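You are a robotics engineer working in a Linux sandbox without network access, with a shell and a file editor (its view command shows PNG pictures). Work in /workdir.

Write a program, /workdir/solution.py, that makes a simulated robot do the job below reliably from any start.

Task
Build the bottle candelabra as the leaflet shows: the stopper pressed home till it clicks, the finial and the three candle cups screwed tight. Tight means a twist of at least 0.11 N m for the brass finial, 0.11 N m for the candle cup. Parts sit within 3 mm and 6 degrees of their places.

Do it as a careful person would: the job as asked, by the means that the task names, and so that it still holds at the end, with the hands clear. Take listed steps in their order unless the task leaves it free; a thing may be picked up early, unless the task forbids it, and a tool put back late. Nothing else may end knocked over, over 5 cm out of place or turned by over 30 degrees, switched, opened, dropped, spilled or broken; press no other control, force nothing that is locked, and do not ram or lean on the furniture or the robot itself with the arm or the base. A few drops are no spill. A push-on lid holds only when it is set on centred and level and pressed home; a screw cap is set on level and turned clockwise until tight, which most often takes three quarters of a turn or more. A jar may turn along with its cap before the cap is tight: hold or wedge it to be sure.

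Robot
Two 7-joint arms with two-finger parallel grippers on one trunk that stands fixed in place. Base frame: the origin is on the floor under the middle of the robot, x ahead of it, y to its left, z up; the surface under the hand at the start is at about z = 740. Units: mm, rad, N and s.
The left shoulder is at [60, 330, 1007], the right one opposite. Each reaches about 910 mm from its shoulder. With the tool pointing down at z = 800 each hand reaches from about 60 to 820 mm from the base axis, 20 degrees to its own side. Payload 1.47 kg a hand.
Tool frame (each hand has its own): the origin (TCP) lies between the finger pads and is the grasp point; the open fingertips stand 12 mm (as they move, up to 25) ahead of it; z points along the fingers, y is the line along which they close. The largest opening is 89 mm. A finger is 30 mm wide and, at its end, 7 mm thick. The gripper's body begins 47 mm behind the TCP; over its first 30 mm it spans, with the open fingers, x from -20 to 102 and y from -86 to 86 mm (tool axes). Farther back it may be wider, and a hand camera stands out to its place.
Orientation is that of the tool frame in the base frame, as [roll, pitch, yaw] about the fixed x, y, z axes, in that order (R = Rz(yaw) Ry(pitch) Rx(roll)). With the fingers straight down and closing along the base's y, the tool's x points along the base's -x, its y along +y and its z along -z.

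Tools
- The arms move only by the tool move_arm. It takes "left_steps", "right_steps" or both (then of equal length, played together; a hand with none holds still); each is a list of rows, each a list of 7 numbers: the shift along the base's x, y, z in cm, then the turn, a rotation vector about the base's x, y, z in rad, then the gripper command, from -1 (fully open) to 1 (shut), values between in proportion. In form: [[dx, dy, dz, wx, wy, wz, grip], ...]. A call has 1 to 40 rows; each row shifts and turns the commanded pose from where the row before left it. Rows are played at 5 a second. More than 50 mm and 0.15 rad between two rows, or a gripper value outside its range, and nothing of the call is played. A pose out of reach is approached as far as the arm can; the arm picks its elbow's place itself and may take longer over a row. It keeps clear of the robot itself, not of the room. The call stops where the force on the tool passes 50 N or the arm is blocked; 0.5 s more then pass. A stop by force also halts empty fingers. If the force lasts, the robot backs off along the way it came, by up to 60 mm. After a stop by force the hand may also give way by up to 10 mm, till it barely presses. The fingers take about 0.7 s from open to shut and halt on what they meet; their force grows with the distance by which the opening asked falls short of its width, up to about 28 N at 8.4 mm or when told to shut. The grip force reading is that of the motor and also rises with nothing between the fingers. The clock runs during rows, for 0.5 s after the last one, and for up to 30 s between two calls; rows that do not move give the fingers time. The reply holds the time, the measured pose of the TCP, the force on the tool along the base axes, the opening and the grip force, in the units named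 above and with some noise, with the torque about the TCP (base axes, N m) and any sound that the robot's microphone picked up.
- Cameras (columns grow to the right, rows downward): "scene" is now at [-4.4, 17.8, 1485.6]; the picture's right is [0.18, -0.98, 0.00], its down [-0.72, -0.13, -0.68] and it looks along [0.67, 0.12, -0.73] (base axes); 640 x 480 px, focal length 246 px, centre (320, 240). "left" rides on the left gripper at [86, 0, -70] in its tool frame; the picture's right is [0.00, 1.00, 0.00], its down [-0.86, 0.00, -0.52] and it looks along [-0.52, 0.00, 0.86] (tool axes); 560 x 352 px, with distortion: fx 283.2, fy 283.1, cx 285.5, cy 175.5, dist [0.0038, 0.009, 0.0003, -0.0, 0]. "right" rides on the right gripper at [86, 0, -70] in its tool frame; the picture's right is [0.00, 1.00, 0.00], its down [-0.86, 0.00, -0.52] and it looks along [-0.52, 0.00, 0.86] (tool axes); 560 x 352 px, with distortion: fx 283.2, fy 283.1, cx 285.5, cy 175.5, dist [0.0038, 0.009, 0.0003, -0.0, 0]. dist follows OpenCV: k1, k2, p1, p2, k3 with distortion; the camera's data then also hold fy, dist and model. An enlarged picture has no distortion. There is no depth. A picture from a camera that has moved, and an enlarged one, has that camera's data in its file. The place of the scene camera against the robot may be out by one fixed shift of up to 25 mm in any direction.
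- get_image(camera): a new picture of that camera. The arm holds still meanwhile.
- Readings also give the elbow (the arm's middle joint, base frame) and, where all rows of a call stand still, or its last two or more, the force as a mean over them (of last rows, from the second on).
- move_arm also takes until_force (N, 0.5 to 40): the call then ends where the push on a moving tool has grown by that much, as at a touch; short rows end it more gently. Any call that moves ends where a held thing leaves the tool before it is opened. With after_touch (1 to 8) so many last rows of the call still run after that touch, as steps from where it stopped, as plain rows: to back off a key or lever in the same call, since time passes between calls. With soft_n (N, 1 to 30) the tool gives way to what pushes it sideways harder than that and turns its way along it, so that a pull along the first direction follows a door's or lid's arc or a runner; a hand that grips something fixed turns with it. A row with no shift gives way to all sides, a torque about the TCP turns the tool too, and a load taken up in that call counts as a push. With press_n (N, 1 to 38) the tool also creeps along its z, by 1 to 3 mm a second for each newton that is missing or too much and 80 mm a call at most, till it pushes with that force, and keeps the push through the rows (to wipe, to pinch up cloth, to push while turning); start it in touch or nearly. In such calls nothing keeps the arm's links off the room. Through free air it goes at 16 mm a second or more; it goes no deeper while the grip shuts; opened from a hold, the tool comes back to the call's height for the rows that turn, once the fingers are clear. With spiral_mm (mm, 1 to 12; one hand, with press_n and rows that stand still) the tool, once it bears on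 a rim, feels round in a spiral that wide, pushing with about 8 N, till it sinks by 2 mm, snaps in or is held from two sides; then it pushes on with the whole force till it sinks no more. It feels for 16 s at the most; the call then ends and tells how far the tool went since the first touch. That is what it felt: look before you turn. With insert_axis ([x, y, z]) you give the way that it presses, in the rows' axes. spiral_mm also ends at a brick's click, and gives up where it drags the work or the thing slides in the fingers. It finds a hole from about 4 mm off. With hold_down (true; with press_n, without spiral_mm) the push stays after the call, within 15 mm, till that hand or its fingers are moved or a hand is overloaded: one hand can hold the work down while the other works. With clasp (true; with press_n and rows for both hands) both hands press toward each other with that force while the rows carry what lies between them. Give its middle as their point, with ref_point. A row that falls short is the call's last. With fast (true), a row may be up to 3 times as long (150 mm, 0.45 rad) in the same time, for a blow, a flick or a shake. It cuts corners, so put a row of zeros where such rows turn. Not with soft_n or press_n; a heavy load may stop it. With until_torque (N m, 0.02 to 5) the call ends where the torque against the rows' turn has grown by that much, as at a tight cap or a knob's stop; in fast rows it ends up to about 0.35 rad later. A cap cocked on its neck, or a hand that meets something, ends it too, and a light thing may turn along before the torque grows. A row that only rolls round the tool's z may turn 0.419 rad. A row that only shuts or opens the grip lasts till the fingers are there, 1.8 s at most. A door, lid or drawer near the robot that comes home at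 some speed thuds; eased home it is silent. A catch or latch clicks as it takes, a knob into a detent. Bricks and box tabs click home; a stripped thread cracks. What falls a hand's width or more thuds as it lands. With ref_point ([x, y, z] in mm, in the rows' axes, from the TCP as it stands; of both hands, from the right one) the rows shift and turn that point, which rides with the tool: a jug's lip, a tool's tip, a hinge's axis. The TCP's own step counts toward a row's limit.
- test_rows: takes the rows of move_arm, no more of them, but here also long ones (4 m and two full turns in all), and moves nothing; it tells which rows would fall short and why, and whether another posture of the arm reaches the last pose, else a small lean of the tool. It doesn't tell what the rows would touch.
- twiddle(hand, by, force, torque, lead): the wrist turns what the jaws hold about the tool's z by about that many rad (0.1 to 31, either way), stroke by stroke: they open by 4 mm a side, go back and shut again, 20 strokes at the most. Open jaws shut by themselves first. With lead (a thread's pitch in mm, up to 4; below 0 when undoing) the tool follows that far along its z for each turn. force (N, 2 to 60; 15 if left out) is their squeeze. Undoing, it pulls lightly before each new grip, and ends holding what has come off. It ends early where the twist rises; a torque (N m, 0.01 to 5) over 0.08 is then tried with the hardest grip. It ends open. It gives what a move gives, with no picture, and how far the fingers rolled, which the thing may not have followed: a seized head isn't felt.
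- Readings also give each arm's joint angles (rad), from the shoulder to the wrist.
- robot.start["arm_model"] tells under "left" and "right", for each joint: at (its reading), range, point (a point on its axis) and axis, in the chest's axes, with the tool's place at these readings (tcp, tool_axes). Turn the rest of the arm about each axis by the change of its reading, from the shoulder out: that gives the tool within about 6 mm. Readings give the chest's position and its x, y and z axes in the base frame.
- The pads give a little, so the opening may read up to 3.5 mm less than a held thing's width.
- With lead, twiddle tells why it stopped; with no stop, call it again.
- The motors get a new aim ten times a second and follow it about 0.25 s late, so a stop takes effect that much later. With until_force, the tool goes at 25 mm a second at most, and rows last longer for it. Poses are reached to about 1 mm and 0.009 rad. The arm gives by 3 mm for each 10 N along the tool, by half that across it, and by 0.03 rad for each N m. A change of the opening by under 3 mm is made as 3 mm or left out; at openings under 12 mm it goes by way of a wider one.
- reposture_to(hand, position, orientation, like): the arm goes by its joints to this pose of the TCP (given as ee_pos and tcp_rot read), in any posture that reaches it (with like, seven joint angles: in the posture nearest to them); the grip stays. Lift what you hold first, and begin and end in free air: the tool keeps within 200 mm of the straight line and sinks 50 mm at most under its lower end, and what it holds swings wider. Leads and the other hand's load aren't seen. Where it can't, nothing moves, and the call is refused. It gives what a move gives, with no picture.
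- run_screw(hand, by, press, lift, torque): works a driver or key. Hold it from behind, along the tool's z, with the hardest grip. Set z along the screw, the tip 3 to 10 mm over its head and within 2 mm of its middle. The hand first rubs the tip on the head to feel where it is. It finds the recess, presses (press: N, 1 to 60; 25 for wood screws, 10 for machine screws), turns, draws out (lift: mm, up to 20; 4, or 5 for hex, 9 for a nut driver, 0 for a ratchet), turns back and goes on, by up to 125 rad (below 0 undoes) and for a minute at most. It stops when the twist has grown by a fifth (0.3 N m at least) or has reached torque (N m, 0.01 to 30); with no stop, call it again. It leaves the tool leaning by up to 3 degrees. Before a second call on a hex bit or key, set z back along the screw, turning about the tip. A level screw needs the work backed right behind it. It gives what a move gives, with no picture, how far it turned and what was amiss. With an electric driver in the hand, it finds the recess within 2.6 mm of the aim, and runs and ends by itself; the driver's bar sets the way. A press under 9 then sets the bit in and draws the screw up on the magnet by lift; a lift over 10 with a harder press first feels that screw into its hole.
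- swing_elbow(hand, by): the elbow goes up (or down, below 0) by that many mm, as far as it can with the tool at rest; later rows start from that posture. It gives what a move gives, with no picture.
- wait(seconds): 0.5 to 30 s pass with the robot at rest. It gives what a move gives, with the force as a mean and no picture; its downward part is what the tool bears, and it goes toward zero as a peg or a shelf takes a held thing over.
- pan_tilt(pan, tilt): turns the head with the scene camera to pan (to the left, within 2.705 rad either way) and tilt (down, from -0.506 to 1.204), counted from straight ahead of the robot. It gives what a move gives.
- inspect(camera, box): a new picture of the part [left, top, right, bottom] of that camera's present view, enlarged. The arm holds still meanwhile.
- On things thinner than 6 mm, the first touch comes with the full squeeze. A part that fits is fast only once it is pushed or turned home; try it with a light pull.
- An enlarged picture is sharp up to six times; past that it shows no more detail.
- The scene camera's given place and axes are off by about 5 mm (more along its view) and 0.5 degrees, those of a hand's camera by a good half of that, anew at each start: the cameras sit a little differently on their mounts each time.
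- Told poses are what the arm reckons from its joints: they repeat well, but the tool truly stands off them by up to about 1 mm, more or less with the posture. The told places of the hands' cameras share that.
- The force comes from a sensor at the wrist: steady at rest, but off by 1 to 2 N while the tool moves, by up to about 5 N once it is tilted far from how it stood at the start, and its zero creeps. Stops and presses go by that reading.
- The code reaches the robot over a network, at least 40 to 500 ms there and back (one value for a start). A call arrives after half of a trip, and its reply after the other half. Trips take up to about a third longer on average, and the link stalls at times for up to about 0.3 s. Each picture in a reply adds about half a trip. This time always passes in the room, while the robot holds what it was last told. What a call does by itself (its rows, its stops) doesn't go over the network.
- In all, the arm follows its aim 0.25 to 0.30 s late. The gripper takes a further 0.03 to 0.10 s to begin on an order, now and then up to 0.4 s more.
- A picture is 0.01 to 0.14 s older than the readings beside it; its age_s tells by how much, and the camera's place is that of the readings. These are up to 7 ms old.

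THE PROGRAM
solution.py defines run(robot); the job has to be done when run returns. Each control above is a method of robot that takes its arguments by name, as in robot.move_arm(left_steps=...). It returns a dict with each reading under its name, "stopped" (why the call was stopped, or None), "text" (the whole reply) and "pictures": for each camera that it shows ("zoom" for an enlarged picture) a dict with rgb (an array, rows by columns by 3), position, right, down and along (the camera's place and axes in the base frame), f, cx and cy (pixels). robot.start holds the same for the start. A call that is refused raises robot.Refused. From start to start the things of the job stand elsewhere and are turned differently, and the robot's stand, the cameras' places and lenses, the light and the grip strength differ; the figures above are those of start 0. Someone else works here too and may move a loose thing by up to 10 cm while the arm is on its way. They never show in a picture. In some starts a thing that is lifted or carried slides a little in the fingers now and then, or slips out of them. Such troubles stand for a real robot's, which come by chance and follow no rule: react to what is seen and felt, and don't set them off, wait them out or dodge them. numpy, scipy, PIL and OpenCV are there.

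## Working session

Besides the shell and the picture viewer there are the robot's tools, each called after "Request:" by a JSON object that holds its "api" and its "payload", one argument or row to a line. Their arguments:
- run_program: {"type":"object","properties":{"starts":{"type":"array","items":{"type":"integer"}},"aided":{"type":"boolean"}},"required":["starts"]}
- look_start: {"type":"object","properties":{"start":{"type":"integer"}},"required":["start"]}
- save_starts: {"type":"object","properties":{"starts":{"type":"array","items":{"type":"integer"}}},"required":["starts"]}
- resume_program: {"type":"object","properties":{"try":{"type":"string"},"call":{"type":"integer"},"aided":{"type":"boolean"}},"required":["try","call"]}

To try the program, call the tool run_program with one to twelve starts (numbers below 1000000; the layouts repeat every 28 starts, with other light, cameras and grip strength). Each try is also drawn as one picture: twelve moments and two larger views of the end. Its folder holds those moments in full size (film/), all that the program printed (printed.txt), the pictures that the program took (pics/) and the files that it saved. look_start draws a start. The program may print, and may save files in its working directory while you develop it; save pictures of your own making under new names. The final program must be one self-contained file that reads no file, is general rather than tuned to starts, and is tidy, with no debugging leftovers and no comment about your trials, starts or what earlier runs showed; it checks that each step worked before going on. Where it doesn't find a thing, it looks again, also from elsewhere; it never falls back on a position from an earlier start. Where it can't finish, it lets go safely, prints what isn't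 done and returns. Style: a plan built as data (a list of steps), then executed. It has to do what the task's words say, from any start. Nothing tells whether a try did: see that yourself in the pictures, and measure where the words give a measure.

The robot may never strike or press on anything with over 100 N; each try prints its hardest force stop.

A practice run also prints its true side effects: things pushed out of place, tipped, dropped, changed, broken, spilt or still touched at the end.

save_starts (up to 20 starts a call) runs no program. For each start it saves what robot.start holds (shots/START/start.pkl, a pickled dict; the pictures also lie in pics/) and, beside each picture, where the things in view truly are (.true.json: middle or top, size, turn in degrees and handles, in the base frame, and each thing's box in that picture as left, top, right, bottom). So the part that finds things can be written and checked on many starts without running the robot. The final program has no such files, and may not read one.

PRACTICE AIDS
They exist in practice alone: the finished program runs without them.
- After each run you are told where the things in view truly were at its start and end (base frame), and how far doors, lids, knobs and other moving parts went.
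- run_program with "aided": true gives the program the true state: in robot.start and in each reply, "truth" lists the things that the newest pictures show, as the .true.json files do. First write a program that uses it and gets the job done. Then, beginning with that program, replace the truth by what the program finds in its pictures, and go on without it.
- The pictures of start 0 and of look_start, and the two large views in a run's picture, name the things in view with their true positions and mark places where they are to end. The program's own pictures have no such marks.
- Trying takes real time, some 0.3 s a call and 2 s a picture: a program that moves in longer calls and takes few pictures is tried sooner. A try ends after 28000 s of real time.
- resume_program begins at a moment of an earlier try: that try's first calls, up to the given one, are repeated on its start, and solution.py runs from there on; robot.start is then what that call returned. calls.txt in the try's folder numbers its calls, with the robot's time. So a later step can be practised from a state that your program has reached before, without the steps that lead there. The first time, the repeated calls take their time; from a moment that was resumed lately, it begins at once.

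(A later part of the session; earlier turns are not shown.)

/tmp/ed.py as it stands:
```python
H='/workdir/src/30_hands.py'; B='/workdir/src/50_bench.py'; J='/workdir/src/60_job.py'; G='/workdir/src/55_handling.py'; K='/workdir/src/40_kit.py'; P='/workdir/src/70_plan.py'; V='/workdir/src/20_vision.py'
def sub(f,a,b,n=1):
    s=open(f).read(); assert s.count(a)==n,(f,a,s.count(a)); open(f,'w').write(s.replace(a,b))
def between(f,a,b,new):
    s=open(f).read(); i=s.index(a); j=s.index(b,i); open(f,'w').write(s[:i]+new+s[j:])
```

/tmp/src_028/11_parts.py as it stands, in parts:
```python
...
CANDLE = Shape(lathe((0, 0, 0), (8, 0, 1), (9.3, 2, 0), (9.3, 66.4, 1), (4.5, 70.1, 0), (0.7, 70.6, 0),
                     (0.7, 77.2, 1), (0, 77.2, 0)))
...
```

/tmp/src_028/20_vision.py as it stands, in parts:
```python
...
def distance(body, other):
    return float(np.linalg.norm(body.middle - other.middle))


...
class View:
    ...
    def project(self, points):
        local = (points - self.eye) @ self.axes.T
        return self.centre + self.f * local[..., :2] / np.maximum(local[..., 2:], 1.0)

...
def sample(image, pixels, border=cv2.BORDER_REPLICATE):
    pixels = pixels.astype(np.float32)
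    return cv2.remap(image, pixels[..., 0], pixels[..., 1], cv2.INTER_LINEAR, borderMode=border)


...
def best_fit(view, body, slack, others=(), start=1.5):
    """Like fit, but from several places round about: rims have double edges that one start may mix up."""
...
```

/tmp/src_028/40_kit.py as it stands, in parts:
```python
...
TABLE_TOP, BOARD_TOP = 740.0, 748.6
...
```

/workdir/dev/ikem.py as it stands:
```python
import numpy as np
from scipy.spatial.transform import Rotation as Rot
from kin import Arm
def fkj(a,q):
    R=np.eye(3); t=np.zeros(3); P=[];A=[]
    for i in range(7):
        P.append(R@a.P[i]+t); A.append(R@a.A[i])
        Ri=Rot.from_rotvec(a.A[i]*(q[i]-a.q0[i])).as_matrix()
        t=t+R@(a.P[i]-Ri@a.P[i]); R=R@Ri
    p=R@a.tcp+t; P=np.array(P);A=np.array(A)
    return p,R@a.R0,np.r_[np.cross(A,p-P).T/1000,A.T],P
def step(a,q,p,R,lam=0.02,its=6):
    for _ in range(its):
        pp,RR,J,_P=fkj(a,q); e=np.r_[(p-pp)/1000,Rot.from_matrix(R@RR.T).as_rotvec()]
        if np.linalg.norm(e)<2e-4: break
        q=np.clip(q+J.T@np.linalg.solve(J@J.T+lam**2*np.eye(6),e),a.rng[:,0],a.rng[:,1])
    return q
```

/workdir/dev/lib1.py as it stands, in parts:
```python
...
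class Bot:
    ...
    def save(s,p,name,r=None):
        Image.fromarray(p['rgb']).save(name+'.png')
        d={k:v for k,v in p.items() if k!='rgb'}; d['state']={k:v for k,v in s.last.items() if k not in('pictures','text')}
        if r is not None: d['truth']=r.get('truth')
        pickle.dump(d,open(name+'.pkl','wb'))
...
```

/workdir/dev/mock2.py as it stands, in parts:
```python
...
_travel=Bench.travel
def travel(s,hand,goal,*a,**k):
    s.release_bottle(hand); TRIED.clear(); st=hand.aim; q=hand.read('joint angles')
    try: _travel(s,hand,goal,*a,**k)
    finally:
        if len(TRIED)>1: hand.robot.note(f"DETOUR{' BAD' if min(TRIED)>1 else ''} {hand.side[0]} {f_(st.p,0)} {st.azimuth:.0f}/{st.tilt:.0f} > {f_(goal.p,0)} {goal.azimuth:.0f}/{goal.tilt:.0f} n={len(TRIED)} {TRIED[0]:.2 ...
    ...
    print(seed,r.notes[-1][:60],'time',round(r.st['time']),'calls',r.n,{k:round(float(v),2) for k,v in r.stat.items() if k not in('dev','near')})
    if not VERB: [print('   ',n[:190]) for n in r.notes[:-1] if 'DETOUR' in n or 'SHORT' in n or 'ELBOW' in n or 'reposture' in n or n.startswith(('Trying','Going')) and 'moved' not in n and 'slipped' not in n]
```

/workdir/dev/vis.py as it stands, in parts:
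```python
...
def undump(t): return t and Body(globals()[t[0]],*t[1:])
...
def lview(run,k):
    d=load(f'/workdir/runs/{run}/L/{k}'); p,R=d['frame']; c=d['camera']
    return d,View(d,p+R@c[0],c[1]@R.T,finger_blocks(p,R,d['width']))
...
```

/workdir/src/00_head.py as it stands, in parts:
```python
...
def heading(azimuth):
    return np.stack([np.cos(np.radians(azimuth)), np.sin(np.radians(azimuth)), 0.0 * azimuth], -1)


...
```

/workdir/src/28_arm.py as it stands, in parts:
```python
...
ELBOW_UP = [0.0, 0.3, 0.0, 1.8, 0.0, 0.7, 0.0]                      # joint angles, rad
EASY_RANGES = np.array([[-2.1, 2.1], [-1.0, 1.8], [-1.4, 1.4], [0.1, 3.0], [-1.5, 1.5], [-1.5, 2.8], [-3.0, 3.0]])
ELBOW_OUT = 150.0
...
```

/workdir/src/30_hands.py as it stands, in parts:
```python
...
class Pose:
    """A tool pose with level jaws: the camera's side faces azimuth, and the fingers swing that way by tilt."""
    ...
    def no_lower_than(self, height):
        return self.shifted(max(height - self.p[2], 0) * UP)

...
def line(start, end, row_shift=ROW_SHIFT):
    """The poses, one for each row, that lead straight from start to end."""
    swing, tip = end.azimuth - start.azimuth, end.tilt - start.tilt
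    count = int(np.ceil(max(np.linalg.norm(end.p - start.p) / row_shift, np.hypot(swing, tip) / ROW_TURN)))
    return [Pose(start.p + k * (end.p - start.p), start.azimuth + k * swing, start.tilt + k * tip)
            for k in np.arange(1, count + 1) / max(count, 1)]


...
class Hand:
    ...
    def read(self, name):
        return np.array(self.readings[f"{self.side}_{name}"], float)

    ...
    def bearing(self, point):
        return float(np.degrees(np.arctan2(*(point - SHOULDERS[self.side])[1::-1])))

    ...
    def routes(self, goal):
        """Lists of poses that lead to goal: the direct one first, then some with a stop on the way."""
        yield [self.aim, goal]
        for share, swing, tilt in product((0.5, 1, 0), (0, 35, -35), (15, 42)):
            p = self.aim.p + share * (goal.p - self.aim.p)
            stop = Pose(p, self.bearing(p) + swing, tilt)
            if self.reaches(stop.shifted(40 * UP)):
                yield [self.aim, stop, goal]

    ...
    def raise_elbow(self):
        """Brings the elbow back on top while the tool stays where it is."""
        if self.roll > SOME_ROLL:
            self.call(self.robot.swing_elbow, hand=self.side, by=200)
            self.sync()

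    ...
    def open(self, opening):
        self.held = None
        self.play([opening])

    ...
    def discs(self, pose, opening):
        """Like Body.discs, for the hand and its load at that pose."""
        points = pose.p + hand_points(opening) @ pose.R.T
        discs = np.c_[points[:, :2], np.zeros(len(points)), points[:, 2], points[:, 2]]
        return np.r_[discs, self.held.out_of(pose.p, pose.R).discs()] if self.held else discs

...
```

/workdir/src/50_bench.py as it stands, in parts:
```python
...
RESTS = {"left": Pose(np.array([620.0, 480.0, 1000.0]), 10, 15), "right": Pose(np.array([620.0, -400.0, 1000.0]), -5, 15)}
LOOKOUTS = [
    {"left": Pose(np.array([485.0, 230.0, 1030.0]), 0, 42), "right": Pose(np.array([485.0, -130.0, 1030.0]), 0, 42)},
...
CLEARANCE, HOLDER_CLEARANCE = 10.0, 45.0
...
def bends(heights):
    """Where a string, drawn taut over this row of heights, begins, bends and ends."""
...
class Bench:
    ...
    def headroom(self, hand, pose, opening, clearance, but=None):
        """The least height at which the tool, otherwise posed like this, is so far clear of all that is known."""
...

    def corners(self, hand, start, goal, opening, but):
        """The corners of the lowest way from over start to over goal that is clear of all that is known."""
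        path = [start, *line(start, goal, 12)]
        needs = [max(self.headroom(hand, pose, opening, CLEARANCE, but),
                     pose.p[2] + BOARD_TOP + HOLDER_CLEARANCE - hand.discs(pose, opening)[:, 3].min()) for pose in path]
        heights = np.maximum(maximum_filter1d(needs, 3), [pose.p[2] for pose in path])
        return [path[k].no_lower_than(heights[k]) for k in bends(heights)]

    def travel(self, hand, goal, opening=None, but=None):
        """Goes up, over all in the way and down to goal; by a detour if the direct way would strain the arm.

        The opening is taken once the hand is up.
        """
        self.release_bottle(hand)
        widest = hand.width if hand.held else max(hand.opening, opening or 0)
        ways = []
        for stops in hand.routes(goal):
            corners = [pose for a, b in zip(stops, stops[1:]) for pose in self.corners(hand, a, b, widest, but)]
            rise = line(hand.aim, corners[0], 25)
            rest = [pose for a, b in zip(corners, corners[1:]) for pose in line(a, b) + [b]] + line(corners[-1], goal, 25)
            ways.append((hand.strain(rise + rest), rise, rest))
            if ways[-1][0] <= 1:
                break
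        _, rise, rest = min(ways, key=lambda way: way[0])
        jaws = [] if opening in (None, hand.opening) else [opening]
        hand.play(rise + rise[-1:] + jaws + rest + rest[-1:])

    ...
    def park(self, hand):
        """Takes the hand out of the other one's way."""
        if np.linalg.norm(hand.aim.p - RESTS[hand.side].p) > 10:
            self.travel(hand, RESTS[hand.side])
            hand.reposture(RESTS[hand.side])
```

```bash
cd /workdir && python3 - <<'E'
exec(open('/tmp/ed.py').read())
A='/workdir/src/28_arm.py'
sub(A,"[0.1, 3.0], [-1.5, 1.5]","[0.65, 3.0], [-1.8, 1.8]")
between(B,"    def corners","    def travel",'''    def corners(self, hand, stops, opening, but):
        """The corners of the lowest way over these stops that is clear of all that is known."""
        path, turns = stops[:1], []
        for stop in stops[1:]:
            path += line(path[-1], stop, 12)
            turns.append(len(path) - 1)
        needs = [max(self.headroom(hand, pose, opening, CLEARANCE, but),
                     pose.p[2] + BOARD_TOP + HOLDER_CLEARANCE - hand.discs(pose, opening)[:, 3].min()) for pose in path]
        heights = np.maximum(maximum_filter1d(needs, 3), [pose.p[2] for pose in path])
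        peaks = bends(heights)
        return [path[k].no_lower_than(np.interp(k, peaks, heights[peaks])) for k in sorted({*peaks, *turns})]

''')
sub(B,"corners = [pose for a, b in zip(stops, stops[1:]) for pose in self.corners(hand, a, b, widest, but)]","corners = self.corners(hand, stops, widest, but)")
sub(B,"            self.travel(hand, RESTS[hand.side])\n","            self.travel(hand, RESTS[hand.side])\n            hand.raise_elbow()\n")
E
for X in '
RESTS = {"left": Pose(np.array([700.0, 480.0, 1000.0]), 10, 28), "right": Pose(np.array([700.0, -400.0, 1000.0]), -5, 28)}' '
RESTS = {"left": Pose(np.array([680.0, 470.0, 960.0]), 0, 25), "right": Pose(np.array([680.0, -400.0, 960.0]), 0, 25)}'; do export X; V=2 python3 dev/mock2.py 1 2>&1 | grep -v "^==" | grep "DETOUR\|560 70\|557 70\|reposture\|built" | cut -c1-170; done
```

```text
#2 get_ready/reposture reposture left dev 53 low 1000 from 0.68 -0.27 -0.26 2.20 -0.07 1.21 -2.68 to -0.17 0.29 -0.08 1.76 0.09 0.60 -0.12
#4 get_ready/reposture reposture right dev 77 low 1000 from 1.36 -0.64 -0.75 2.03 -0.41 1.60 -2.43 to -0.08 0.25 -0.04 1.82 0.04 0.58 -0.05
#6 survey/look_round/reposture reposture left dev 44 low 1000 from -0.17 0.29 -0.08 1.76 0.09 0.60 -0.12 to -0.01 -0.59 0.28 2.69 -0.10 0.31 0.37
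#7 survey/look_round/reposture reposture left dev 44 low 1000 from -0.01 -0.59 0.28 2.69 -0.10 0.31 0.37 to -0.17 0.29 -0.08 1.76 0.09 0.60 -0.12
#9 survey/look_round/reposture reposture right dev 46 low 1000 from -0.08 0.25 -0.04 1.82 0.04 0.58 -0.05 to -0.07 -0.49 0.56 2.55 -0.25 0.37 0.72
#10 survey/look_round/reposture reposture right dev 46 low 1000 from -0.07 -0.49 0.56 2.55 -0.25 0.37 0.72 to -0.08 0.25 -0.04 1.82 0.04 0.58 -0.05
  #44 r18 560 70 849 az 0 E -26 -59 920 q 2.06 1.83 -1.31 1.94 1.44 0.14 0.47
#44 set_on/line_up/steady DETOUR r 700 -400 1000 -5/28 > 560 70 849 0/75 n=3 1.13>0.96
  #82 r7 557 70 849 az -0 E -29 -60 919 q 2.07 1.83 -1.31 1.95 1.44 0.14 0.48
#83 square_bracket/sits/look_over/park DETOUR BAD r 557 70 849 -0/75 > 700 -400 1000 -5/28 n=19 1.21>1.11
#85 square_bracket/sits/look_over/park/reposture reposture right dev 0 low 1000 from 0.04 0.25 -0.17 1.82 0.09 0.59 -0.09 to -0.08 0.25 -0.04 1.82 0.04 0.58 -0.05
#88 set_on/take/pick_up/park/reposture reposture left dev 0 low 1000 from -0.20 0.29 -0.04 1.76 0.07 0.60 -0.11 to -0.17 0.29 -0.08 1.76 0.09 0.60 -0.12
  #125 l22 560 70 849 az 0 E 229 149 1172 q 0.82 0.80 0.02 2.23 0.85 -1.25 -0.09
#125 set_on/line_up/steady DETOUR l 700 480 1000 10/28 > 560 70 849 0/75 n=9 1.29>0.88
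  #196 l7 557 70 849 az -0 E 228 149 1173 q 0.82 0.80 0.02 2.24 0.86 -1.25 -0.09
#197 set_on/take/pick_up/park DETOUR l 557 70 849 -0/75 > 700 480 1000 10/28 n=6 2.04>0.94
#199 set_on/take/pick_up/park/reposture reposture left dev 1 low 999 from -0.35 0.30 0.13 1.76 -0.01 0.60 -0.05 to -0.17 0.29 -0.08 1.76 0.09 0.60 -0.12
  #206 l22 560 70 849 az 0 E 229 149 1172 q 0.82 0.80 0.02 2.23 0.85 -1.25 -0.09
#206 set_on/line_up/steady DETOUR l 700 480 1000 10/28 > 560 70 849 0/75 n=9 1.29>0.88
  #262 l7 557 70 849 az -0 E 228 149 1173 q 0.82 0.80 0.02 2.24 0.86 -1.25 -0.09
#263 set_on/take/pick_up/park DETOUR l 557 70 849 -0/75 > 700 480 1000 10/28 n=6 2.04>0.94
#265 set_on/take/pick_up/park/reposture reposture left dev 1 low 999 from -0.35 0.30 0.13 1.76 -0.01 0.60 -0.05 to -0.17 0.29 -0.08 1.76 0.09 0.60 -0.12
  #271 l24 560 70 849 az 0 E 227 147 1172 q 0.83 0.80 0.00 2.23 0.86 -1.24 -0.08
#271 set_on/line_up/steady DETOUR l 700 480 1000 10/28 > 560 70 849 0/75 n=9 1.29>0.87
  #327 l7 557 70 849 az -0 E 226 147 1173 q 0.83 0.80 0.01 2.24 0.86 -1.25 -0.08
#328 square_bracket/sits/look_over/park DETOUR l 557 70 849 -0/75 > 700 480 1000 10/28 n=6 2.12>0.94
#330 square_bracket/sits/look_over/park/reposture reposture left dev 1 low 999 from -0.34 0.30 0.11 1.76 -0.01 0.60 -0.06 to -0.17 0.29 -0.08 1.76 0.09 0.60 -0.12
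#363 check/recover/park/reposture reposture right dev 1 low 999 from 0.10 0.26 -0.23 1.82 0.12 0.59 -0.10 to -0.08 0.25 -0.04 1.82 0.04 0.58 -0.05
The candelabra is built.
1 The candelabra is built. time 1060 calls 363 {'elbow': -477.63, 'repost': 12.0, 'q1': 2.07, 'low': 899.93, 'swing': 13.0}
#2 get_ready/reposture reposture left dev 52 low 960 from 0.68 -0.27 -0.26 2.20 -0.07 1.21 -2.68 to -0.23 0.29 -0.01 1.85 0.19 0.59 -0.38
#4 get_ready/reposture reposture right dev 77 low 960 from 1.36 -0.64 -0.75 2.03 -0.41 1.60 -2.43 to -0.12 0.25 -0.00 1.91 0.10 0.55 -0.20
#6 survey/look_round/reposture reposture left dev 40 low 960 from -0.23 0.29 -0.01 1.85 0.19 0.59 -0.38 to -0.01 -0.59 0.28 2.69 -0.10 0.31 0.37
#7 survey/look_round/reposture reposture left dev 40 low 960 from -0.01 -0.59 0.28 2.69 -0.10 0.31 0.37 to -0.23 0.29 -0.01 1.85 0.19 0.59 -0.38
#9 survey/look_round/reposture reposture right dev 43 low 960 from -0.12 0.25 -0.00 1.91 0.10 0.55 -0.20 to -0.07 -0.49 0.56 2.55 -0.25 0.37 0.72
#10 survey/look_round/reposture reposture right dev 43 low 960 from -0.07 -0.49 0.56 2.55 -0.25 0.37 0.72 to -0.12 0.25 -0.00 1.91 0.10 0.55 -0.20
  #44 r18 560 70 849 az 0 E 125 -57 1106 q 1.42 1.07 -0.45 1.71 1.44 -0.83 -0.33
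#44 set_on/line_up/steady DETOUR r 680 -400 960 -0/25 > 560 70 849 0/75 n=3 1.01>0.86
  #82 r7 557 70 849 az -0 E 123 -57 1106 q 1.43 1.07 -0.45 1.72 1.44 -0.83 -0.32
#85 square_bracket/sits/look_over/park/reposture reposture right dev 0 low 960 from 0.01 0.25 -0.14 1.91 0.16 0.56 -0.24 to -0.12 0.25 -0.00 1.91 0.10 0.55 -0.20
#88 set_on/take/pick_up/park/reposture reposture left dev 0 low 960 from -0.22 0.29 -0.03 1.85 0.20 0.59 -0.38 to -0.23 0.29 -0.01 1.85 0.19 0.59 -0.38
  #125 l14 560 70 849 az 0 E 236 155 1172 q 0.77 0.81 0.07 2.23 0.84 -1.27 -0.12
  #196 l7 557 70 849 az 0 E 235 155 1172 q 0.77 0.81 0.07 2.24 0.85 -1.28 -0.11
#198 set_on/take/pick_up/park/reposture reposture left dev 0 low 960 from -0.32 0.29 0.08 1.85 0.14 0.58 -0.35 to -0.23 0.29 -0.01 1.85 0.19 0.59 -0.38
  #205 l14 560 70 849 az 0 E 236 155 1172 q 0.77 0.81 0.07 2.23 0.84 -1.27 -0.12
  #261 l7 557 70 849 az 0 E 235 155 1172 q 0.77 0.81 0.07 2.24 0.85 -1.28 -0.11
#263 set_on/take/pick_up/park/reposture reposture left dev 0 low 960 from -0.32 0.29 0.08 1.85 0.14 0.58 -0.35 to -0.23 0.29 -0.01 1.85 0.19 0.59 -0.38
  #269 l14 560 70 849 az 0 E 236 155 1172 q 0.77 0.81 0.07 2.23 0.84 -1.27 -0.12
  #325 l7 557 70 849 az 0 E 235 155 1172 q 0.77 0.81 0.07 2.24 0.85 -1.28 -0.11
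#327 square_bracket/sits/look_over/park/reposture reposture left dev 0 low 960 from -0.32 0.29 0.08 1.85 0.14 0.58 -0.35 to -0.23 0.29 -0.01 1.85 0.19 0.59 -0.38
#360 check/recover/park/reposture reposture right dev 1 low 959 from 0.09 0.26 -0.23 1.91 0.20 0.56 -0.27 to -0.12 0.25 -0.00 1.91 0.10 0.55 -0.20
The candelabra is built.
1 The candelabra is built. time 1040 calls 360 {'elbow': -477.63, 'repost': 12.0, 'q1': 1.43, 'low': 1019.13, 'swing': 10.0}
```

```bash
cd /workdir && python3 - <<'E'
exec(open('/tmp/ed.py').read())
A='/workdir/src/28_arm.py'
sub(A,"[-1.0, 1.8]","[-1.0, 1.6]")
between(B,"RESTS = ","LOOKOUTS = ",'''RESTS = {"left": Pose(np.array([680.0, 470.0, 960.0]), 0, 25), "right": Pose(np.array([680.0, -400.0, 960.0]), 0, 25)}\n''')
s=open('dev/mock2.py').read()
s=s.replace("if 'DETOUR' in n or","if 'BAD' in n or")
open('dev/mock2.py','w').write(s)
E
(T=.25 timeout 560 python3 -u dev/mock2.py $(seq 2 14) ) > /tmp/o1 2>&1 &
T=.25 timeout 560 python3 -u dev/mock2.py $(seq 15 27) > /tmp/o2 2>&1; wait; cat /tmp/o1 /tmp/o2 | cut -c1-170 | uniq
```

```text
2 The candelabra is built. time 1225 calls 413 {'elbow': -439.27, 'repost': 36.0, 'q1': 1.47, 'low': 1019.21, 'swing': 11.0}
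3 The candelabra is built. time 1236 calls 422 {'elbow': -459.01, 'repost': 36.0, 'q1': 1.45, 'low': 1019.05, 'swing': 15.0}
4 The candelabra is built. time 1177 calls 404 {'elbow': -448.79, 'repost': 30.0, 'q1': 1.5, 'low': 1019.19, 'swing': 14.0}
5 Not done: start cup 3 on its thread; screw cup 3 tight; squa time 1294 calls 426 {'elbow': -448.81, 'repost': 77.0, 'q1': 1.43, 'low': 1019.34, 'swing': 14.0}
    Trying to start cup 3 on its thread: the cup cannot be got at.
6 The candelabra is built. time 1476 calls 491 {'elbow': -447.63, 'repost': 54.0, 'q1': 1.86, 'low': 846.15, 'swing': 16.0}
    #242 set_on/take/pick_up/travel SHORT right 835 lim [] q 0.33 0.67 0.47 1.91 0.32 -0.08 -0.72 at 567 132 838
    #242 set_on/take/pick_up DETOUR BAD r 562 141 777 142/-33 > 568 132 838 57/42 n=19 2.51>1.20
7 The candelabra is built. time 1184 calls 403 {'elbow': -453.71, 'repost': 30.0, 'q1': 1.43, 'low': 1019.41, 'swing': 14.0}
8 The candelabra is built. time 1081 calls 374 {'elbow': -447.73, 'repost': 18.0, 'q1': 1.45, 'low': 1019.11, 'swing': 11.0}
9 The candelabra is built. time 1277 calls 434 {'elbow': -462.91, 'repost': 37.0, 'q1': 1.55, 'low': 1019.5, 'swing': 15.0}
10 The candelabra is built. time 1141 calls 387 {'elbow': -409.13, 'repost': 24.0, 'q1': 1.45, 'low': 1019.27, 'swing': 11.0}
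11 The candelabra is built. time 1227 calls 417 {'elbow': -425.39, 'repost': 36.0, 'q1': 1.45, 'low': 1019.19, 'swing': 16.0}
12 The candelabra is built. time 1245 calls 423 {'elbow': -462.8, 'repost': 37.0, 'q1': 1.68, 'low': 1019.18, 'swing': 18.0}
13 The candelabra is built. time 1294 calls 438 {'elbow': -417.43, 'repost': 39.0, 'q1': 1.81, 'low': 1019.33, 'swing': 16.0}
14 The candelabra is built. time 1188 calls 406 {'elbow': -435.67, 'repost': 30.0, 'q1': 1.46, 'low': 1019.24, 'swing': 13.0}
15 The candelabra is built. time 1216 calls 409 {'elbow': -433.94, 'repost': 30.0, 'q1': 1.76, 'low': 1019.13, 'swing': 13.0}
16 The candelabra is built. time 1131 calls 387 {'elbow': -437.66, 'repost': 24.0, 'q1': 1.54, 'low': 1019.24, 'swing': 11.0}
    #141 set_on/line_up DETOUR BAD r 579 -280 778 36/42 > 618 -10 1000 30/42 n=19 1.01>1.01
17 The candelabra is built. time 1167 calls 399 {'elbow': -516.6, 'repost': 30.0, 'q1': 1.62, 'low': 1019.28, 'swing': 12.0}
    #0  ELBOW 114 -517 1233 q 1.62 -0.79 -1.01 2.17 -0.65 1.49 -2.30 at 431 -233 1018
18 The candelabra is built. time 1307 calls 438 {'elbow': -464.68, 'repost': 37.0, 'q1': 1.5, 'low': 1019.22, 'swing': 14.0}
    #151 set_on/line_up DETOUR BAD r 571 -142 778 -10/42 > 726 52 1000 30/42 n=16 31.90>1.65
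    #192 set_on/line_up DETOUR BAD r 572 -224 778 42/42 > 618 -10 1000 30/42 n=19 1.01>1.01
19 The candelabra is built. time 1172 calls 401 {'elbow': -452.82, 'repost': 24.0, 'q1': 1.43, 'low': 1019.22, 'swing': 13.0}
20 The candelabra is built. time 1200 calls 406 {'elbow': -466.71, 'repost': 31.0, 'q1': 1.75, 'low': 1019.19, 'swing': 12.0}
21 Not done: start the finial on its thread; screw the finial t time 682 calls 237 {'elbow': -467.39, 'repost': 49.0, 'q1': 1.38, 'low': 1144.33, 'swing': 5.0}
    Trying to start the finial on its thread: the finial does not stand up.
22 The candelabra is built. time 1329 calls 451 {'elbow': -445.3, 'repost': 33.0, 'q1': 1.83, 'low': 848.35, 'swing': 17.0}
    #128 set_on/line_up DETOUR BAD r 572 -224 778 42/42 > 621 110 1000 38/42 n=17 1.01>1.01
    Trying to set pan 3 on its stud: the pan does not stand up.
    #186 set_on/take/pick_up/travel SHORT right 523 lim [] q 1.74 1.80 -1.71 1.86 2.40 1.41 -1.08 at 568 132 838
    #186 set_on/take/pick_up DETOUR BAD r 562 141 777 142/-33 > 568 132 839 57/42 n=19 2.51>2.51
23 The candelabra is built. time 1317 calls 440 {'elbow': -477.15, 'repost': 45.0, 'q1': 1.43, 'low': 1019.31, 'swing': 13.0}
    #345 set_on/take/pick_up DETOUR BAD r 680 -400 960 -0/25 > 636 250 841 -0/42 n=16 1.23>1.16
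24 The candelabra is built. time 1119 calls 383 {'elbow': -453.48, 'repost': 24.0, 'q1': 1.43, 'low': 1019.3, 'swing': 9.0}
25 Not done: set pan 3 on its stud; start cup 1 on its thread;  time 882 calls 274 {'elbow': -501.72, 'repost': 80.0, 'q1': 1.64, 'low': 1018.94, 'swing': 10.0}
    #0  ELBOW 115 -502 1244 q 1.64 -0.73 -0.98 1.94 -0.59 1.65 -2.40 at 448 -255 1088
    Trying to set pan 3 on its stud: the pan cannot be got at.
26 The candelabra is built. time 1337 calls 449 {'elbow': -447.92, 'repost': 43.0, 'q1': 1.55, 'low': 1019.29, 'swing': 16.0}
27 Not done: set pan 3 on its stud; start cup 1 on its thread;  time 750 calls 228 {'elbow': -452.21, 'repost': 63.0, 'q1': 1.83, 'low': 1018.97, 'swing': 6.0}
    Trying to set pan 3 on its stud: the pan cannot be got at.
```

```bash
cd /workdir && python3 - <<'E'
exec(open('/tmp/ed.py').read())
sub(H,'''        for share, swing, tilt in product((0.5, 1, 0), (0, 35, -35), (15, 42)):
            p = self.aim.p + share * (goal.p - self.aim.p)
            stop = Pose(p, self.bearing(p) + swing, tilt)
''','''        for share, back, swing, tilt in product((0.5, 1, 0), (0, 110), (0, 35, -35), (15, 42)):
            p = self.aim.p + share * (goal.p - self.aim.p)
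            stop = Pose(p - back * heading(self.bearing(p)), self.bearing(p) + swing, tilt)
''')
E
(V=1 T=.25 python3 -u dev/mock2.py 5 21 6 18| grep -v "DETOUR [lr]" | uniq | cut -c1-150 ) > /tmp/o1 2>&1 &
V=1 T=.25 python3 -u dev/mock2.py 25 27 22 | grep -v "DETOUR [lr]" | uniq | cut -c1-150 > /tmp/o2 2>&1; wait; cat /tmp/o1 /tmp/o2 | grep -v "slipped\|: moved"
```

```text
#43 set_on/line_up/travel drop finial to 614 150 760 lean 90
#150 set_on/line_up/travel drop cup to 790 -79 761 lean 88
#245 set_on/take moved to 587 -190 749
#260 set_on/take moved to 605 -239 749
Trying to start cup 3 on its thread: the cup cannot be got at.
Not done: start cup 3 on its thread; screw cup 3 tight; square the bracket for the candles; stand candle 1 in its cup; stand candle 2 in its cup; stan
5 Not done: start cup 3 on its thread; screw cup 3 tight; squa time 1294 calls 426 {'elbow': -448.81, 'repost': 77.0, 'q1': 1.43, 'low': 1019.34, 'swi
#40 set_on/take moved to 615 174 749
#64 set_on/take moved to 584 213 748
#78 set_on/take moved to 550 162 748
#96 set_on/line_up/travel drop finial to 677 209 760 lean 90
Trying to start the finial on its thread: the finial does not stand up.
#234 set_on/take/fetch/put_down/travel drop finial to 688 269 760 lean 90
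Not done: start the finial on its thread; screw the finial tight; square the bracket for the pans; set pan 1 on its stud; set pan 2 on its stud; set p
21 Not done: start the finial on its thread; screw the finial t time 682 calls 237 {'elbow': -467.39, 'repost': 49.0, 'q1': 1.38, 'low': 1144.33, 'swi
#111 set_on/take moved to 595 -248 749
#126 set_on/take moved to 641 -335 749
#142 set_on/line_up/travel drop pan to 554 -67 772 lean 80
#170 set_on/take moved to 554 -170 759
#188 set_on/line_up/travel drop pan to 592 -19 749 lean 0
#203 set_on/take moved to 600 -65 749
#219 set_on/line_up/travel drop pan to 513 -117 772 lean 80
The candelabra is built.
6 The candelabra is built. time 1475 calls 490 {'elbow': -447.63, 'repost': 54.0, 'q1': 1.52, 'low': 1019.14, 'swing': 16.0}
#40 set_on/take moved to 615 179 749
#120 set_on/line_up/travel drop pan to 586 -47 749 lean 0
#135 set_on/take moved to 607 -23 749
#151 set_on/line_up DETOUR BAD r 571 -142 778 -10/42 > 726 52 1000 30/42 n=34 31.90>1.18
#167 set_on/take/fetch moved to 697 -58 749
#192 set_on/line_up DETOUR BAD r 572 -224 778 42/42 > 618 -10 1000 30/42 n=37 1.01>1.01
The candelabra is built.
18 The candelabra is built. time 1308 calls 438 {'elbow': -464.68, 'repost': 37.0, 'q1': 1.5, 'low': 1019.22, 'swing': 14.0}
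#0  ELBOW 115 -502 1244 q 1.64 -0.73 -0.98 1.94 -0.59 1.65 -2.40 at 448 -255 1088
#22 set_on/line_up/travel drop stopper to 572 49 749 lean 0
#113 set_on/line_up/travel drop pan to 790 165 772 lean 80
#140 set_on/take moved to 637 -270 749
#159 set_on/take moved to 616 -356 749
Trying to set pan 3 on its stud: the pan cannot be got at.
Not done: set pan 3 on its stud; start cup 1 on its thread; screw cup 1 tight; start cup 2 on its thread; screw cup 2 tight; start cup 3 on its thread
25 Not done: set pan 3 on its stud; start cup 1 on its thread;  time 882 calls 274 {'elbow': -501.72, 'repost': 80.0, 'q1': 1.64, 'low': 1018.94, 'swi
#94 set_on/line_up/travel drop pan to 756 -38 749 lean 0
#119 set_on/take moved to 547 -209 749
Trying to set pan 3 on its stud: the pan cannot be got at.
Not done: set pan 3 on its stud; start cup 1 on its thread; screw cup 1 tight; start cup 2 on its thread; screw cup 2 tight; start cup 3 on its thread
27 Not done: set pan 3 on its stud; start cup 1 on its thread;  time 750 calls 228 {'elbow': -452.21, 'repost': 63.0, 'q1': 1.83, 'low': 1018.97, 'swi
#105 set_on/line_up/travel drop pan to 706 261 772 lean 80
#128 set_on/line_up DETOUR BAD r 572 -224 778 42/42 > 621 110 1000 38/42 n=35 1.01>1.01
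Trying to set pan 3 on its stud: the pan does not stand up.
#194 set_on/take moved to 681 -123 749
The candelabra is built.
22 The candelabra is built. time 1323 calls 448 {'elbow': -445.3, 'repost': 33.0, 'q1': 1.44, 'low': 1019.2, 'swing': 15.0}
```

```bash
cd /workdir && V=2 T=.25 python3 -u dev/mock2.py 21 | grep -v "reposture\|swing" | sed -n '/drop finial/,$p' | head -30 | cut -c1-150
```

```text
#96 set_on/line_up/travel drop finial to 677 209 760 lean 90
Trying to start the finial on its thread: the part slipped out of the fingers.
  #98 l20 680 470 960 az 0 E 193 354 1272 q -0.13 0.30 -0.13 1.84 0.25 0.59 -0.42
  #100 l14 624 62 1030 az 7 E 143 286 1289 q 0.41 0.14 0.14 1.92 -0.82 0.63 1.24
  #101 l13 680 470 960 az 0 E 191 361 1272 q -0.22 0.29 -0.02 1.84 0.20 0.59 -0.38
  #109 l9 617 204 968 az -11 E 119 319 1299 q 0.07 0.02 0.12 2.37 -0.20 0.02 0.20
  #110 l25 677 194 824 az 90 E 284 286 1198 q 0.18 0.70 0.04 1.46 -0.03 0.98 1.80
  #114 l16 712 210 800 az -10 E 318 324 1155 q -0.05 0.88 0.35 1.26 -0.31 1.05 0.16
  #117 l7 712 210 824 az -10 E 313 324 1163 q -0.05 0.85 0.36 1.25 -0.30 1.09 0.15
  #121 l4 712 210 800 az -10 E 318 324 1155 q -0.05 0.88 0.35 1.26 -0.31 1.05 0.16
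  #124 l7 712 210 824 az -10 E 313 324 1163 q -0.05 0.85 0.36 1.25 -0.30 1.09 0.15
  #128 l4 712 210 800 az -10 E 318 324 1155 q -0.05 0.88 0.35 1.26 -0.31 1.05 0.16
  #131 l7 712 210 824 az -10 E 313 324 1163 q -0.05 0.85 0.36 1.25 -0.30 1.09 0.15
  #135 l4 712 210 800 az -10 E 318 324 1155 q -0.05 0.88 0.35 1.26 -0.31 1.05 0.16
Trying to start the finial on its thread: the finial does not stand up.
  #138 l13 680 470 960 az 0 E 183 393 1270 q -0.62 0.32 0.41 1.85 -0.04 0.58 -0.23
  #140 l13 647 119 1030 az -53 E 154 321 1289 q -0.12 0.15 0.39 1.93 0.71 0.58 -1.17
  #141 l11 680 470 960 az 0 E 191 362 1272 q -0.24 0.29 -0.00 1.85 0.19 0.59 -0.38
  #149 l9 649 221 959 az -10 E 147 316 1291 q 0.14 0.12 0.04 2.27 -0.03 0.01 0.03
  #150 l17 712 210 824 az -10 E 307 289 1169 q 0.16 0.82 0.04 1.26 -0.03 1.07 0.02
  #154 l4 712 210 800 az -10 E 312 288 1160 q 0.16 0.85 0.04 1.27 -0.04 1.02 0.02
  #157 l7 712 210 824 az -10 E 307 289 1168 q 0.16 0.82 0.04 1.25 -0.03 1.07 0.02
  #161 l4 712 210 800 az -10 E 312 288 1161 q 0.16 0.85 0.04 1.27 -0.04 1.02 0.02
  #164 l7 712 210 824 az -10 E 307 289 1169 q 0.16 0.82 0.04 1.26 -0.03 1.07 0.02
  #168 l4 712 210 800 az -10 E 312 288 1161 q 0.16 0.85 0.04 1.27 -0.04 1.02 0.02
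  #171 l7 712 210 824 az -10 E 307 289 1169 q 0.16 0.82 0.04 1.26 -0.03 1.07 0.02
  #175 l4 712 210 800 az -10 E 312 288 1161 q 0.16 0.85 0.04 1.27 -0.04 1.02 0.02
Trying to start the finial on its thread: the finial does not stand up.
  #178 l13 680 470 960 az 0 E 191 363 1272 q -0.25 0.29 0.00 1.84 0.18 0.59 -0.37
  #180 l14 628 94 1030 az -23 E 125 308 1297 q 0.14 0.06 0.26 2.13 -0.05 0.22 0.03
```

```bash
cd /workdir && grep -h "L[0-9]* \(set_on\|look_over\|line_up\) \(CANDLE\|CUP\)" runs/028_start10/log.txt | cut -c1-150 | tail -24; cat > /tmp/c1.py <<'E'
exec(open('/workdir/dev/vis.py').read())
import re
items=[]
for run in sorted(glob.glob('/workdir/runs/02[678]_start*')):
    for l in open(run+'/log.txt'):
        m=re.match(r'\s+L(\d+) (set_on|look_over) CANDLE',l)
        if m and os.path.exists(f'{run}/L/{m[1]}.pkl'): items.append((os.path.basename(run),int(m[1]),m[2]))
print(len(items))
for run,k,who in items:
    d,v=lview(run,k); g=undump(d['guess']); oth=[undump(o) for o in d['others']]; oth=[o for o in oth if distance(o,g)<170]
    if g.p[2]<900: continue
    out=[]
    for sl in (d['slack'],(2,2,.5,3),(3,2,.3,3)):
        b=best_fit(v,g,sl,oth,d['reach']); out.append(f"m={b.match:.2f} ln={b.lean:.1f} d={b.p-g.p}")
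    print(run[1:],k,who[:4],f'{g.lean:.1f}',' | '.join(out))
E
python3 /tmp/c1.py
```

```text
   L43 line_up CUP m=0.95 p=[740.6 41.0 968.6] d=[-0.8 0.2 -0.3] lean=0.3 yaw=11.0 tool=[-24.5 -0.0 35.0] | true [741 41] z[970 1003] yaw 12.0 tilt 0
   L45 set_on CUP m=0.82 p=[756.5 68.7 954.9] d=[1.3 2.4 -1.1] lean=2.8 yaw=-40.3 tool=[-24.2 -1.8 36.5] | true [757 70] z[955 988] yaw -39.0 tilt 0
   L52 line_up CUP m=0.98 p=[639.1 102.6 969.6] d=[-0.1 -0.2 -0.1] lean=0.1 yaw=70.7 tool=[-24.6 -0.1 35.6] | true [640 102] z[969 1003] yaw 70.0 tilt
   L54 set_on CUP m=1.00 p=[647.8 133.4 954.9] d=[0.4 -0.5 0.2] lean=0.1 yaw=-19.3 tool=[-23.8 0.7 36.1] | true [648 133] z[955 988] yaw -20.0 tilt 0
   L59 line_up CUP m=0.94 p=[633.8 -21.0 969.2] d=[-0.3 -0.1 -0.4] lean=0.2 yaw=53.5 tool=[-24.7 -0.1 35.0] | true [634 -22] z[969 1002] yaw 53.0 tilt
   L61 set_on CUP m=0.99 p=[648.9 9.1 955.2] d=[-0.3 -0.3 -0.2] lean=0.0 yaw=-36.2 tool=[-25.3 0.2 34.6] | true [649 9] z[955 988] yaw -37.0 tilt 0
   L66 line_up CANDLE m=0.98 p=[727.4 56.5 996.5] d=[0.3 0.3 0.1] lean=0.4 yaw=-35.7 tool=[-38.1 -0.1 50.6] | true [728 55] z[996 1066] yaw -36.0 tilt
   L67 line_up CUP m=0.97 p=[754.7 71.7 951.7] d=[-0.7 0.9 0.7] lean=0.1 yaw=0.3 tool=[-44.4 0.5 104.9] | true [756 70] z[951 984] yaw 13.0 tilt 0
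   L68 set_on CANDLE m=0.48 FAIL p=[758.5 73.0 967.2] d=[3.4 1.4 2.0] lean=3.1 yaw=-35.7 tool=[-33.8 0.4 51.4] | true [756 71] z[964 1034] yaw -36.0 t
   L69 look_over CANDLE m=0.77 p=[752.6 67.6 965.0] d=[-2.9 -3.3 0.4] lean=3.4 yaw=0.2 tool=[-48.1 -1.0 140.1] | true [756 71] z[964 1034] yaw -36.0 t
   L72 line_up CANDLE m=0.94 p=[621.4 113.7 996.8] d=[0.2 0.2 -0.0] lean=0.4 yaw=52.4 tool=[-38.2 0.3 51.5] | true [622 113] z[997 1067] yaw 52.0 tilt
   L73 line_up CUP m=0.97 p=[647.1 133.5 951.5] d=[-0.1 0.7 0.5] lean=0.2 yaw=0.3 tool=[-43.8 0.7 106.9] | true [648 133] z[951 984] yaw 69.0 tilt 0
   L74 set_on CANDLE m=0.93 p=[647.4 133.4 964.4] d=[-0.1 0.4 -1.1] lean=0.4 yaw=52.4 tool=[-38.8 -0.0 52.4] | true [648 133] z[964 1034] yaw 51.0 til
   L77 line_up CANDLE m=0.98 p=[619.8 -7.8 996.6] d=[0.1 -0.0 -0.3] lean=0.3 yaw=19.3 tool=[-38.6 -0.1 51.1] | true [621 -9] z[997 1067] yaw 19.0 tilt
   L78 line_up CUP m=0.95 p=[647.5 8.6 951.5] d=[-0.2 0.6 0.5] lean=0.2 yaw=0.3 tool=[-44.6 -0.6 106.1] | true [649 8] z[951 984] yaw 47.0 tilt 0
   L79 set_on CANDLE m=0.95 p=[648.5 9.2 964.3] d=[0.4 0.4 -0.1] lean=0.4 yaw=19.3 tool=[-38.4 -0.2 51.6] | true [648 8] z[964 1034] yaw 20.0 tilt 0
   L80 look_over CANDLE m=0.95 p=[754.8 71.2 964.9] d=[-0.6 0.4 0.3] lean=0.3 yaw=0.2 tool=[-44.7 -0.5 142.7] | true [756 71] z[964 1034] yaw -36.0 ti
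   L81 look_over CANDLE m=0.79 p=[643.0 131.4 967.0] d=[-4.2 -1.3 2.4] lean=3.2 yaw=0.3 tool=[-46.6 -2.1 138.4] | true [648 133] z[964 1034] yaw 51.0 
   L82 look_over CANDLE m=0.92 p=[647.2 8.4 965.0] d=[-0.5 0.4 0.4] lean=0.2 yaw=0.3 tool=[-45.6 -0.7 142.3] | true [648 8] z[964 1034] yaw 20.0 tilt 
25
28_start1 74 set_ 0.2 m=0.92 ln=0.4 d=[-0.43  0.16 -0.1 ] | m=0.93 ln=0.4 d=[-0.43  0.15 -0.1 ] | m=0.92 ln=0.4 d=[-0.43  0.12 -0.07]
28_start1 79 set_ 0.3 m=0.92 ln=0.4 d=[-0.06  0.06 -1.14] | m=0.89 ln=0.4 d=[-0.   -0.02 -1.13] | m=0.86 ln=0.3 d=[ 0.04 -0.12 -1.08]
28_start1 84 set_ 0.2 m=0.83 ln=3.4 d=[ 2.22  2.52 -0.96] | m=0.92 ln=0.5 d=[ 0.17 -0.17 -1.49] | m=0.93 ln=0.4 d=[ 0.15 -0.18 -1.44]
28_start1 85 look 0.0 m=0.72 ln=3.0 d=[-4.54 -1.29  2.93] | m=0.95 ln=0.3 d=[-1.13 -0.53  2.32] | m=0.95 ln=0.3 d=[-1.13 -0.57  2.39]
28_start1 86 look 0.0 m=0.75 ln=3.0 d=[-3.99 -2.09  2.78] | m=0.92 ln=0.3 d=[-0.59 -0.72  1.79] | m=0.92 ln=0.3 d=[-0.65 -0.8   1.87]
28_start1 87 look 0.0 m=0.93 ln=0.5 d=[-0.75 -0.32  1.18] | m=0.95 ln=0.5 d=[-0.9  -0.42  2.18] | m=0.95 ln=0.4 d=[-0.91 -0.48  2.15]
28_start10 68 set_ 0.3 m=0.48 ln=3.1 d=[3.4  1.37 2.03] | m=0.48 ln=0.3 d=[0.11 0.15 3.33] | m=0.59 ln=0.3 d=[ 0.59 -0.01  0.44]
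28_start10 69 look 0.0 m=0.77 ln=3.4 d=[-2.87 -3.31  0.36] | m=0.95 ln=0.2 d=[-0.27 -0.45 -0.55] | m=0.95 ln=0.1 d=[-0.18 -0.35 -0.57]
28_start10 74 set_ 0.7 m=0.93 ln=0.4 d=[-0.06  0.36 -1.1 ] | m=0.92 ln=0.5 d=[ 0.27 -0.33 -1.03] | m=0.90 ln=0.6 d=[ 0.37 -0.46 -1.02]
28_start10 79 set_ 0.4 m=0.95 ln=0.4 d=[ 0.37  0.35 -0.09] | m=0.92 ln=0.2 d=[-0.12  0.01 -0.13] | m=0.91 ln=0.3 d=[-0.22 -0.02 -0.13]
28_start10 80 look 0.0 m=0.95 ln=0.3 d=[-0.63  0.38  0.29] | m=0.93 ln=0.2 d=[-0.53  0.39  0.44] | m=0.95 ln=0.1 d=[-0.44  0.44  0.45]
28_start10 81 look 0.0 m=0.79 ln=3.2 d=[-4.16 -1.33  2.36] | m=0.92 ln=0.2 d=[-0.57  0.33  0.25] | m=0.93 ln=0.1 d=[-0.49  0.36  0.29]
28_start10 82 look 0.0 m=0.92 ln=0.2 d=[-0.48  0.38  0.38] | m=0.92 ln=0.1 d=[-0.47  0.38  0.64] | m=0.92 ln=0.1 d=[-0.43  0.39  0.64]
28_start7 70 set_ 0.8 m=0.91 ln=0.3 d=[ 0.38  0.19 -1.25] | m=0.88 ln=0.3 d=[ 0.43  0.09 -1.2 ] | m=0.75 ln=0.5 d=[ 0.5  -0.37 -1.37]
28_start7 75 set_ 0.5 m=0.92 ln=0.5 d=[ 0.44  0.52 -0.95] | m=0.83 ln=0.2 d=[ 0.27  0.14 -0.94] | m=0.78 ln=0.4 d=[-0.32 -0.17 -1.07]
28_start7 80 set_ 0.1 m=0.88 ln=0.7 d=[ 0.5   0.28 -0.88] | m=0.89 ln=0.3 d=[ 0.15 -0.06 -0.89] | m=0.88 ln=0.2 d=[ 0.14 -0.06 -0.87]
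28_start7 81 look 0.0 m=0.81 ln=2.8 d=[-3.71 -1.7   0.38] | m=0.93 ln=0.2 d=[-0.61 -0.87 -0.22] | m=0.93 ln=0.1 d=[-0.48 -0.79 -0.25]
28_start7 82 look 0.0 m=0.77 ln=2.7 d=[-3.59 -1.02  0.39] | m=0.92 ln=0.2 d=[-0.69  0.28 -0.16] | m=0.91 ln=0.1 d=[-0.6   0.33 -0.23]
28_start7 83 look 0.0 m=0.69 ln=2.8 d=[-4.38 -1.44  2.65] | m=0.93 ln=0.0 d=[-0.75 -0.55  0.88] | m=0.93 ln=0.0 d=[-0.78 -0.57  0.91]
28_start9 71 set_ 0.3 m=0.93 ln=0.3 d=[ 0.6   0.06 -0.5 ] | m=0.91 ln=0.2 d=[ 0.42  0.11 -0.5 ] | m=0.87 ln=0.2 d=[ 0.17  0.12 -0.51]
28_start9 76 set_ 0.4 m=0.90 ln=0.4 d=[ 0.36  0.33 -0.57] | m=0.89 ln=0.0 d=[-0.06  0.07 -0.58] | m=0.85 ln=0.3 d=[-0.12 -0.27 -0.61]
28_start9 81 set_ 0.4 m=0.81 ln=2.7 d=[ 2.87  2.1  -0.68] | m=0.89 ln=0.3 d=[ 0.57  0.42 -1.07] | m=0.87 ln=0.3 d=[ 0.39  0.5  -1.08]
28_start9 82 look 0.0 m=0.94 ln=0.5 d=[-0.88  0.26 -0.1 ] | m=0.93 ln=0.2 d=[-0.55  0.37 -0.18] | m=0.93 ln=0.1 d=[-0.43  0.42 -0.2 ]
28_start9 83 look 0.0 m=0.93 ln=0.4 d=[-0.54 -0.04 -0.23] | m=0.93 ln=0.2 d=[-0.31  0.1  -0.36] | m=0.93 ln=0.1 d=[-0.2   0.19 -0.38]
28_start9 84 look 0.0 m=0.93 ln=0.3 d=[0.19 0.29 0.78] | m=0.94 ln=0.1 d=[0.21 0.3  1.58] | m=0.94 ln=0.1 d=[0.23 0.33 1.59]
```

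```bash
cd /workdir && cat > /tmp/h1.py <<'E'
exec(open('/workdir/dev/vis.py').read())
import os
run='028_start7'
ks=sorted(int(f[1:-4]) for f in os.listdir(f'runs/{run}/L') if f[0]=='S' and f.endswith('png')); print(ks)
ims=[]
for k in ks[-4:]:
    d,v=lview(run,f'S{k}')
    X,Y=np.meshgrid(np.arange(800,500,-.5),np.arange(420,-280,-.5),indexing='ij')
    P=np.stack([X,Y,0*X+748.6],-1); im=sample(v.rgb,v.project(P),cv2.BORDER_CONSTANT); ims.append(im)
M=np.where((ims[1].sum(2,keepdims=True)>0)&(Y[...,None]>150),ims[1],ims[3]*0)
M=np.where(M.sum(2,keepdims=True)>0,M,ims[0]*(Y[...,None]>50)); M=np.where(M.sum(2,keepdims=True)>0,M,ims[2]); M=np.where(M.sum(2,keepdims=True)>0,M,ims[3])
I=Image.fromarray(M.astype(np.uint8)); D=ImageDraw.Draw(I)
for y in range(400,-281,-50):
    D.line([((420-y)*2,0),((420-y)*2,8)],fill='yellow'); D.text(((420-y)*2+2,8),str(y),fill='yellow')
for x in range(800,500,-50):
    D.line([(0,(800-x)*2),(8,(800-x)*2)],fill='yellow'); D.text((10,(800-x)*2),str(x),fill='yellow')
I.save('/tmp/m.png')
E
python3 /tmp/h1.py
```

```text
[1, 2, 3, 4, 5, 6, 7, 8]
```

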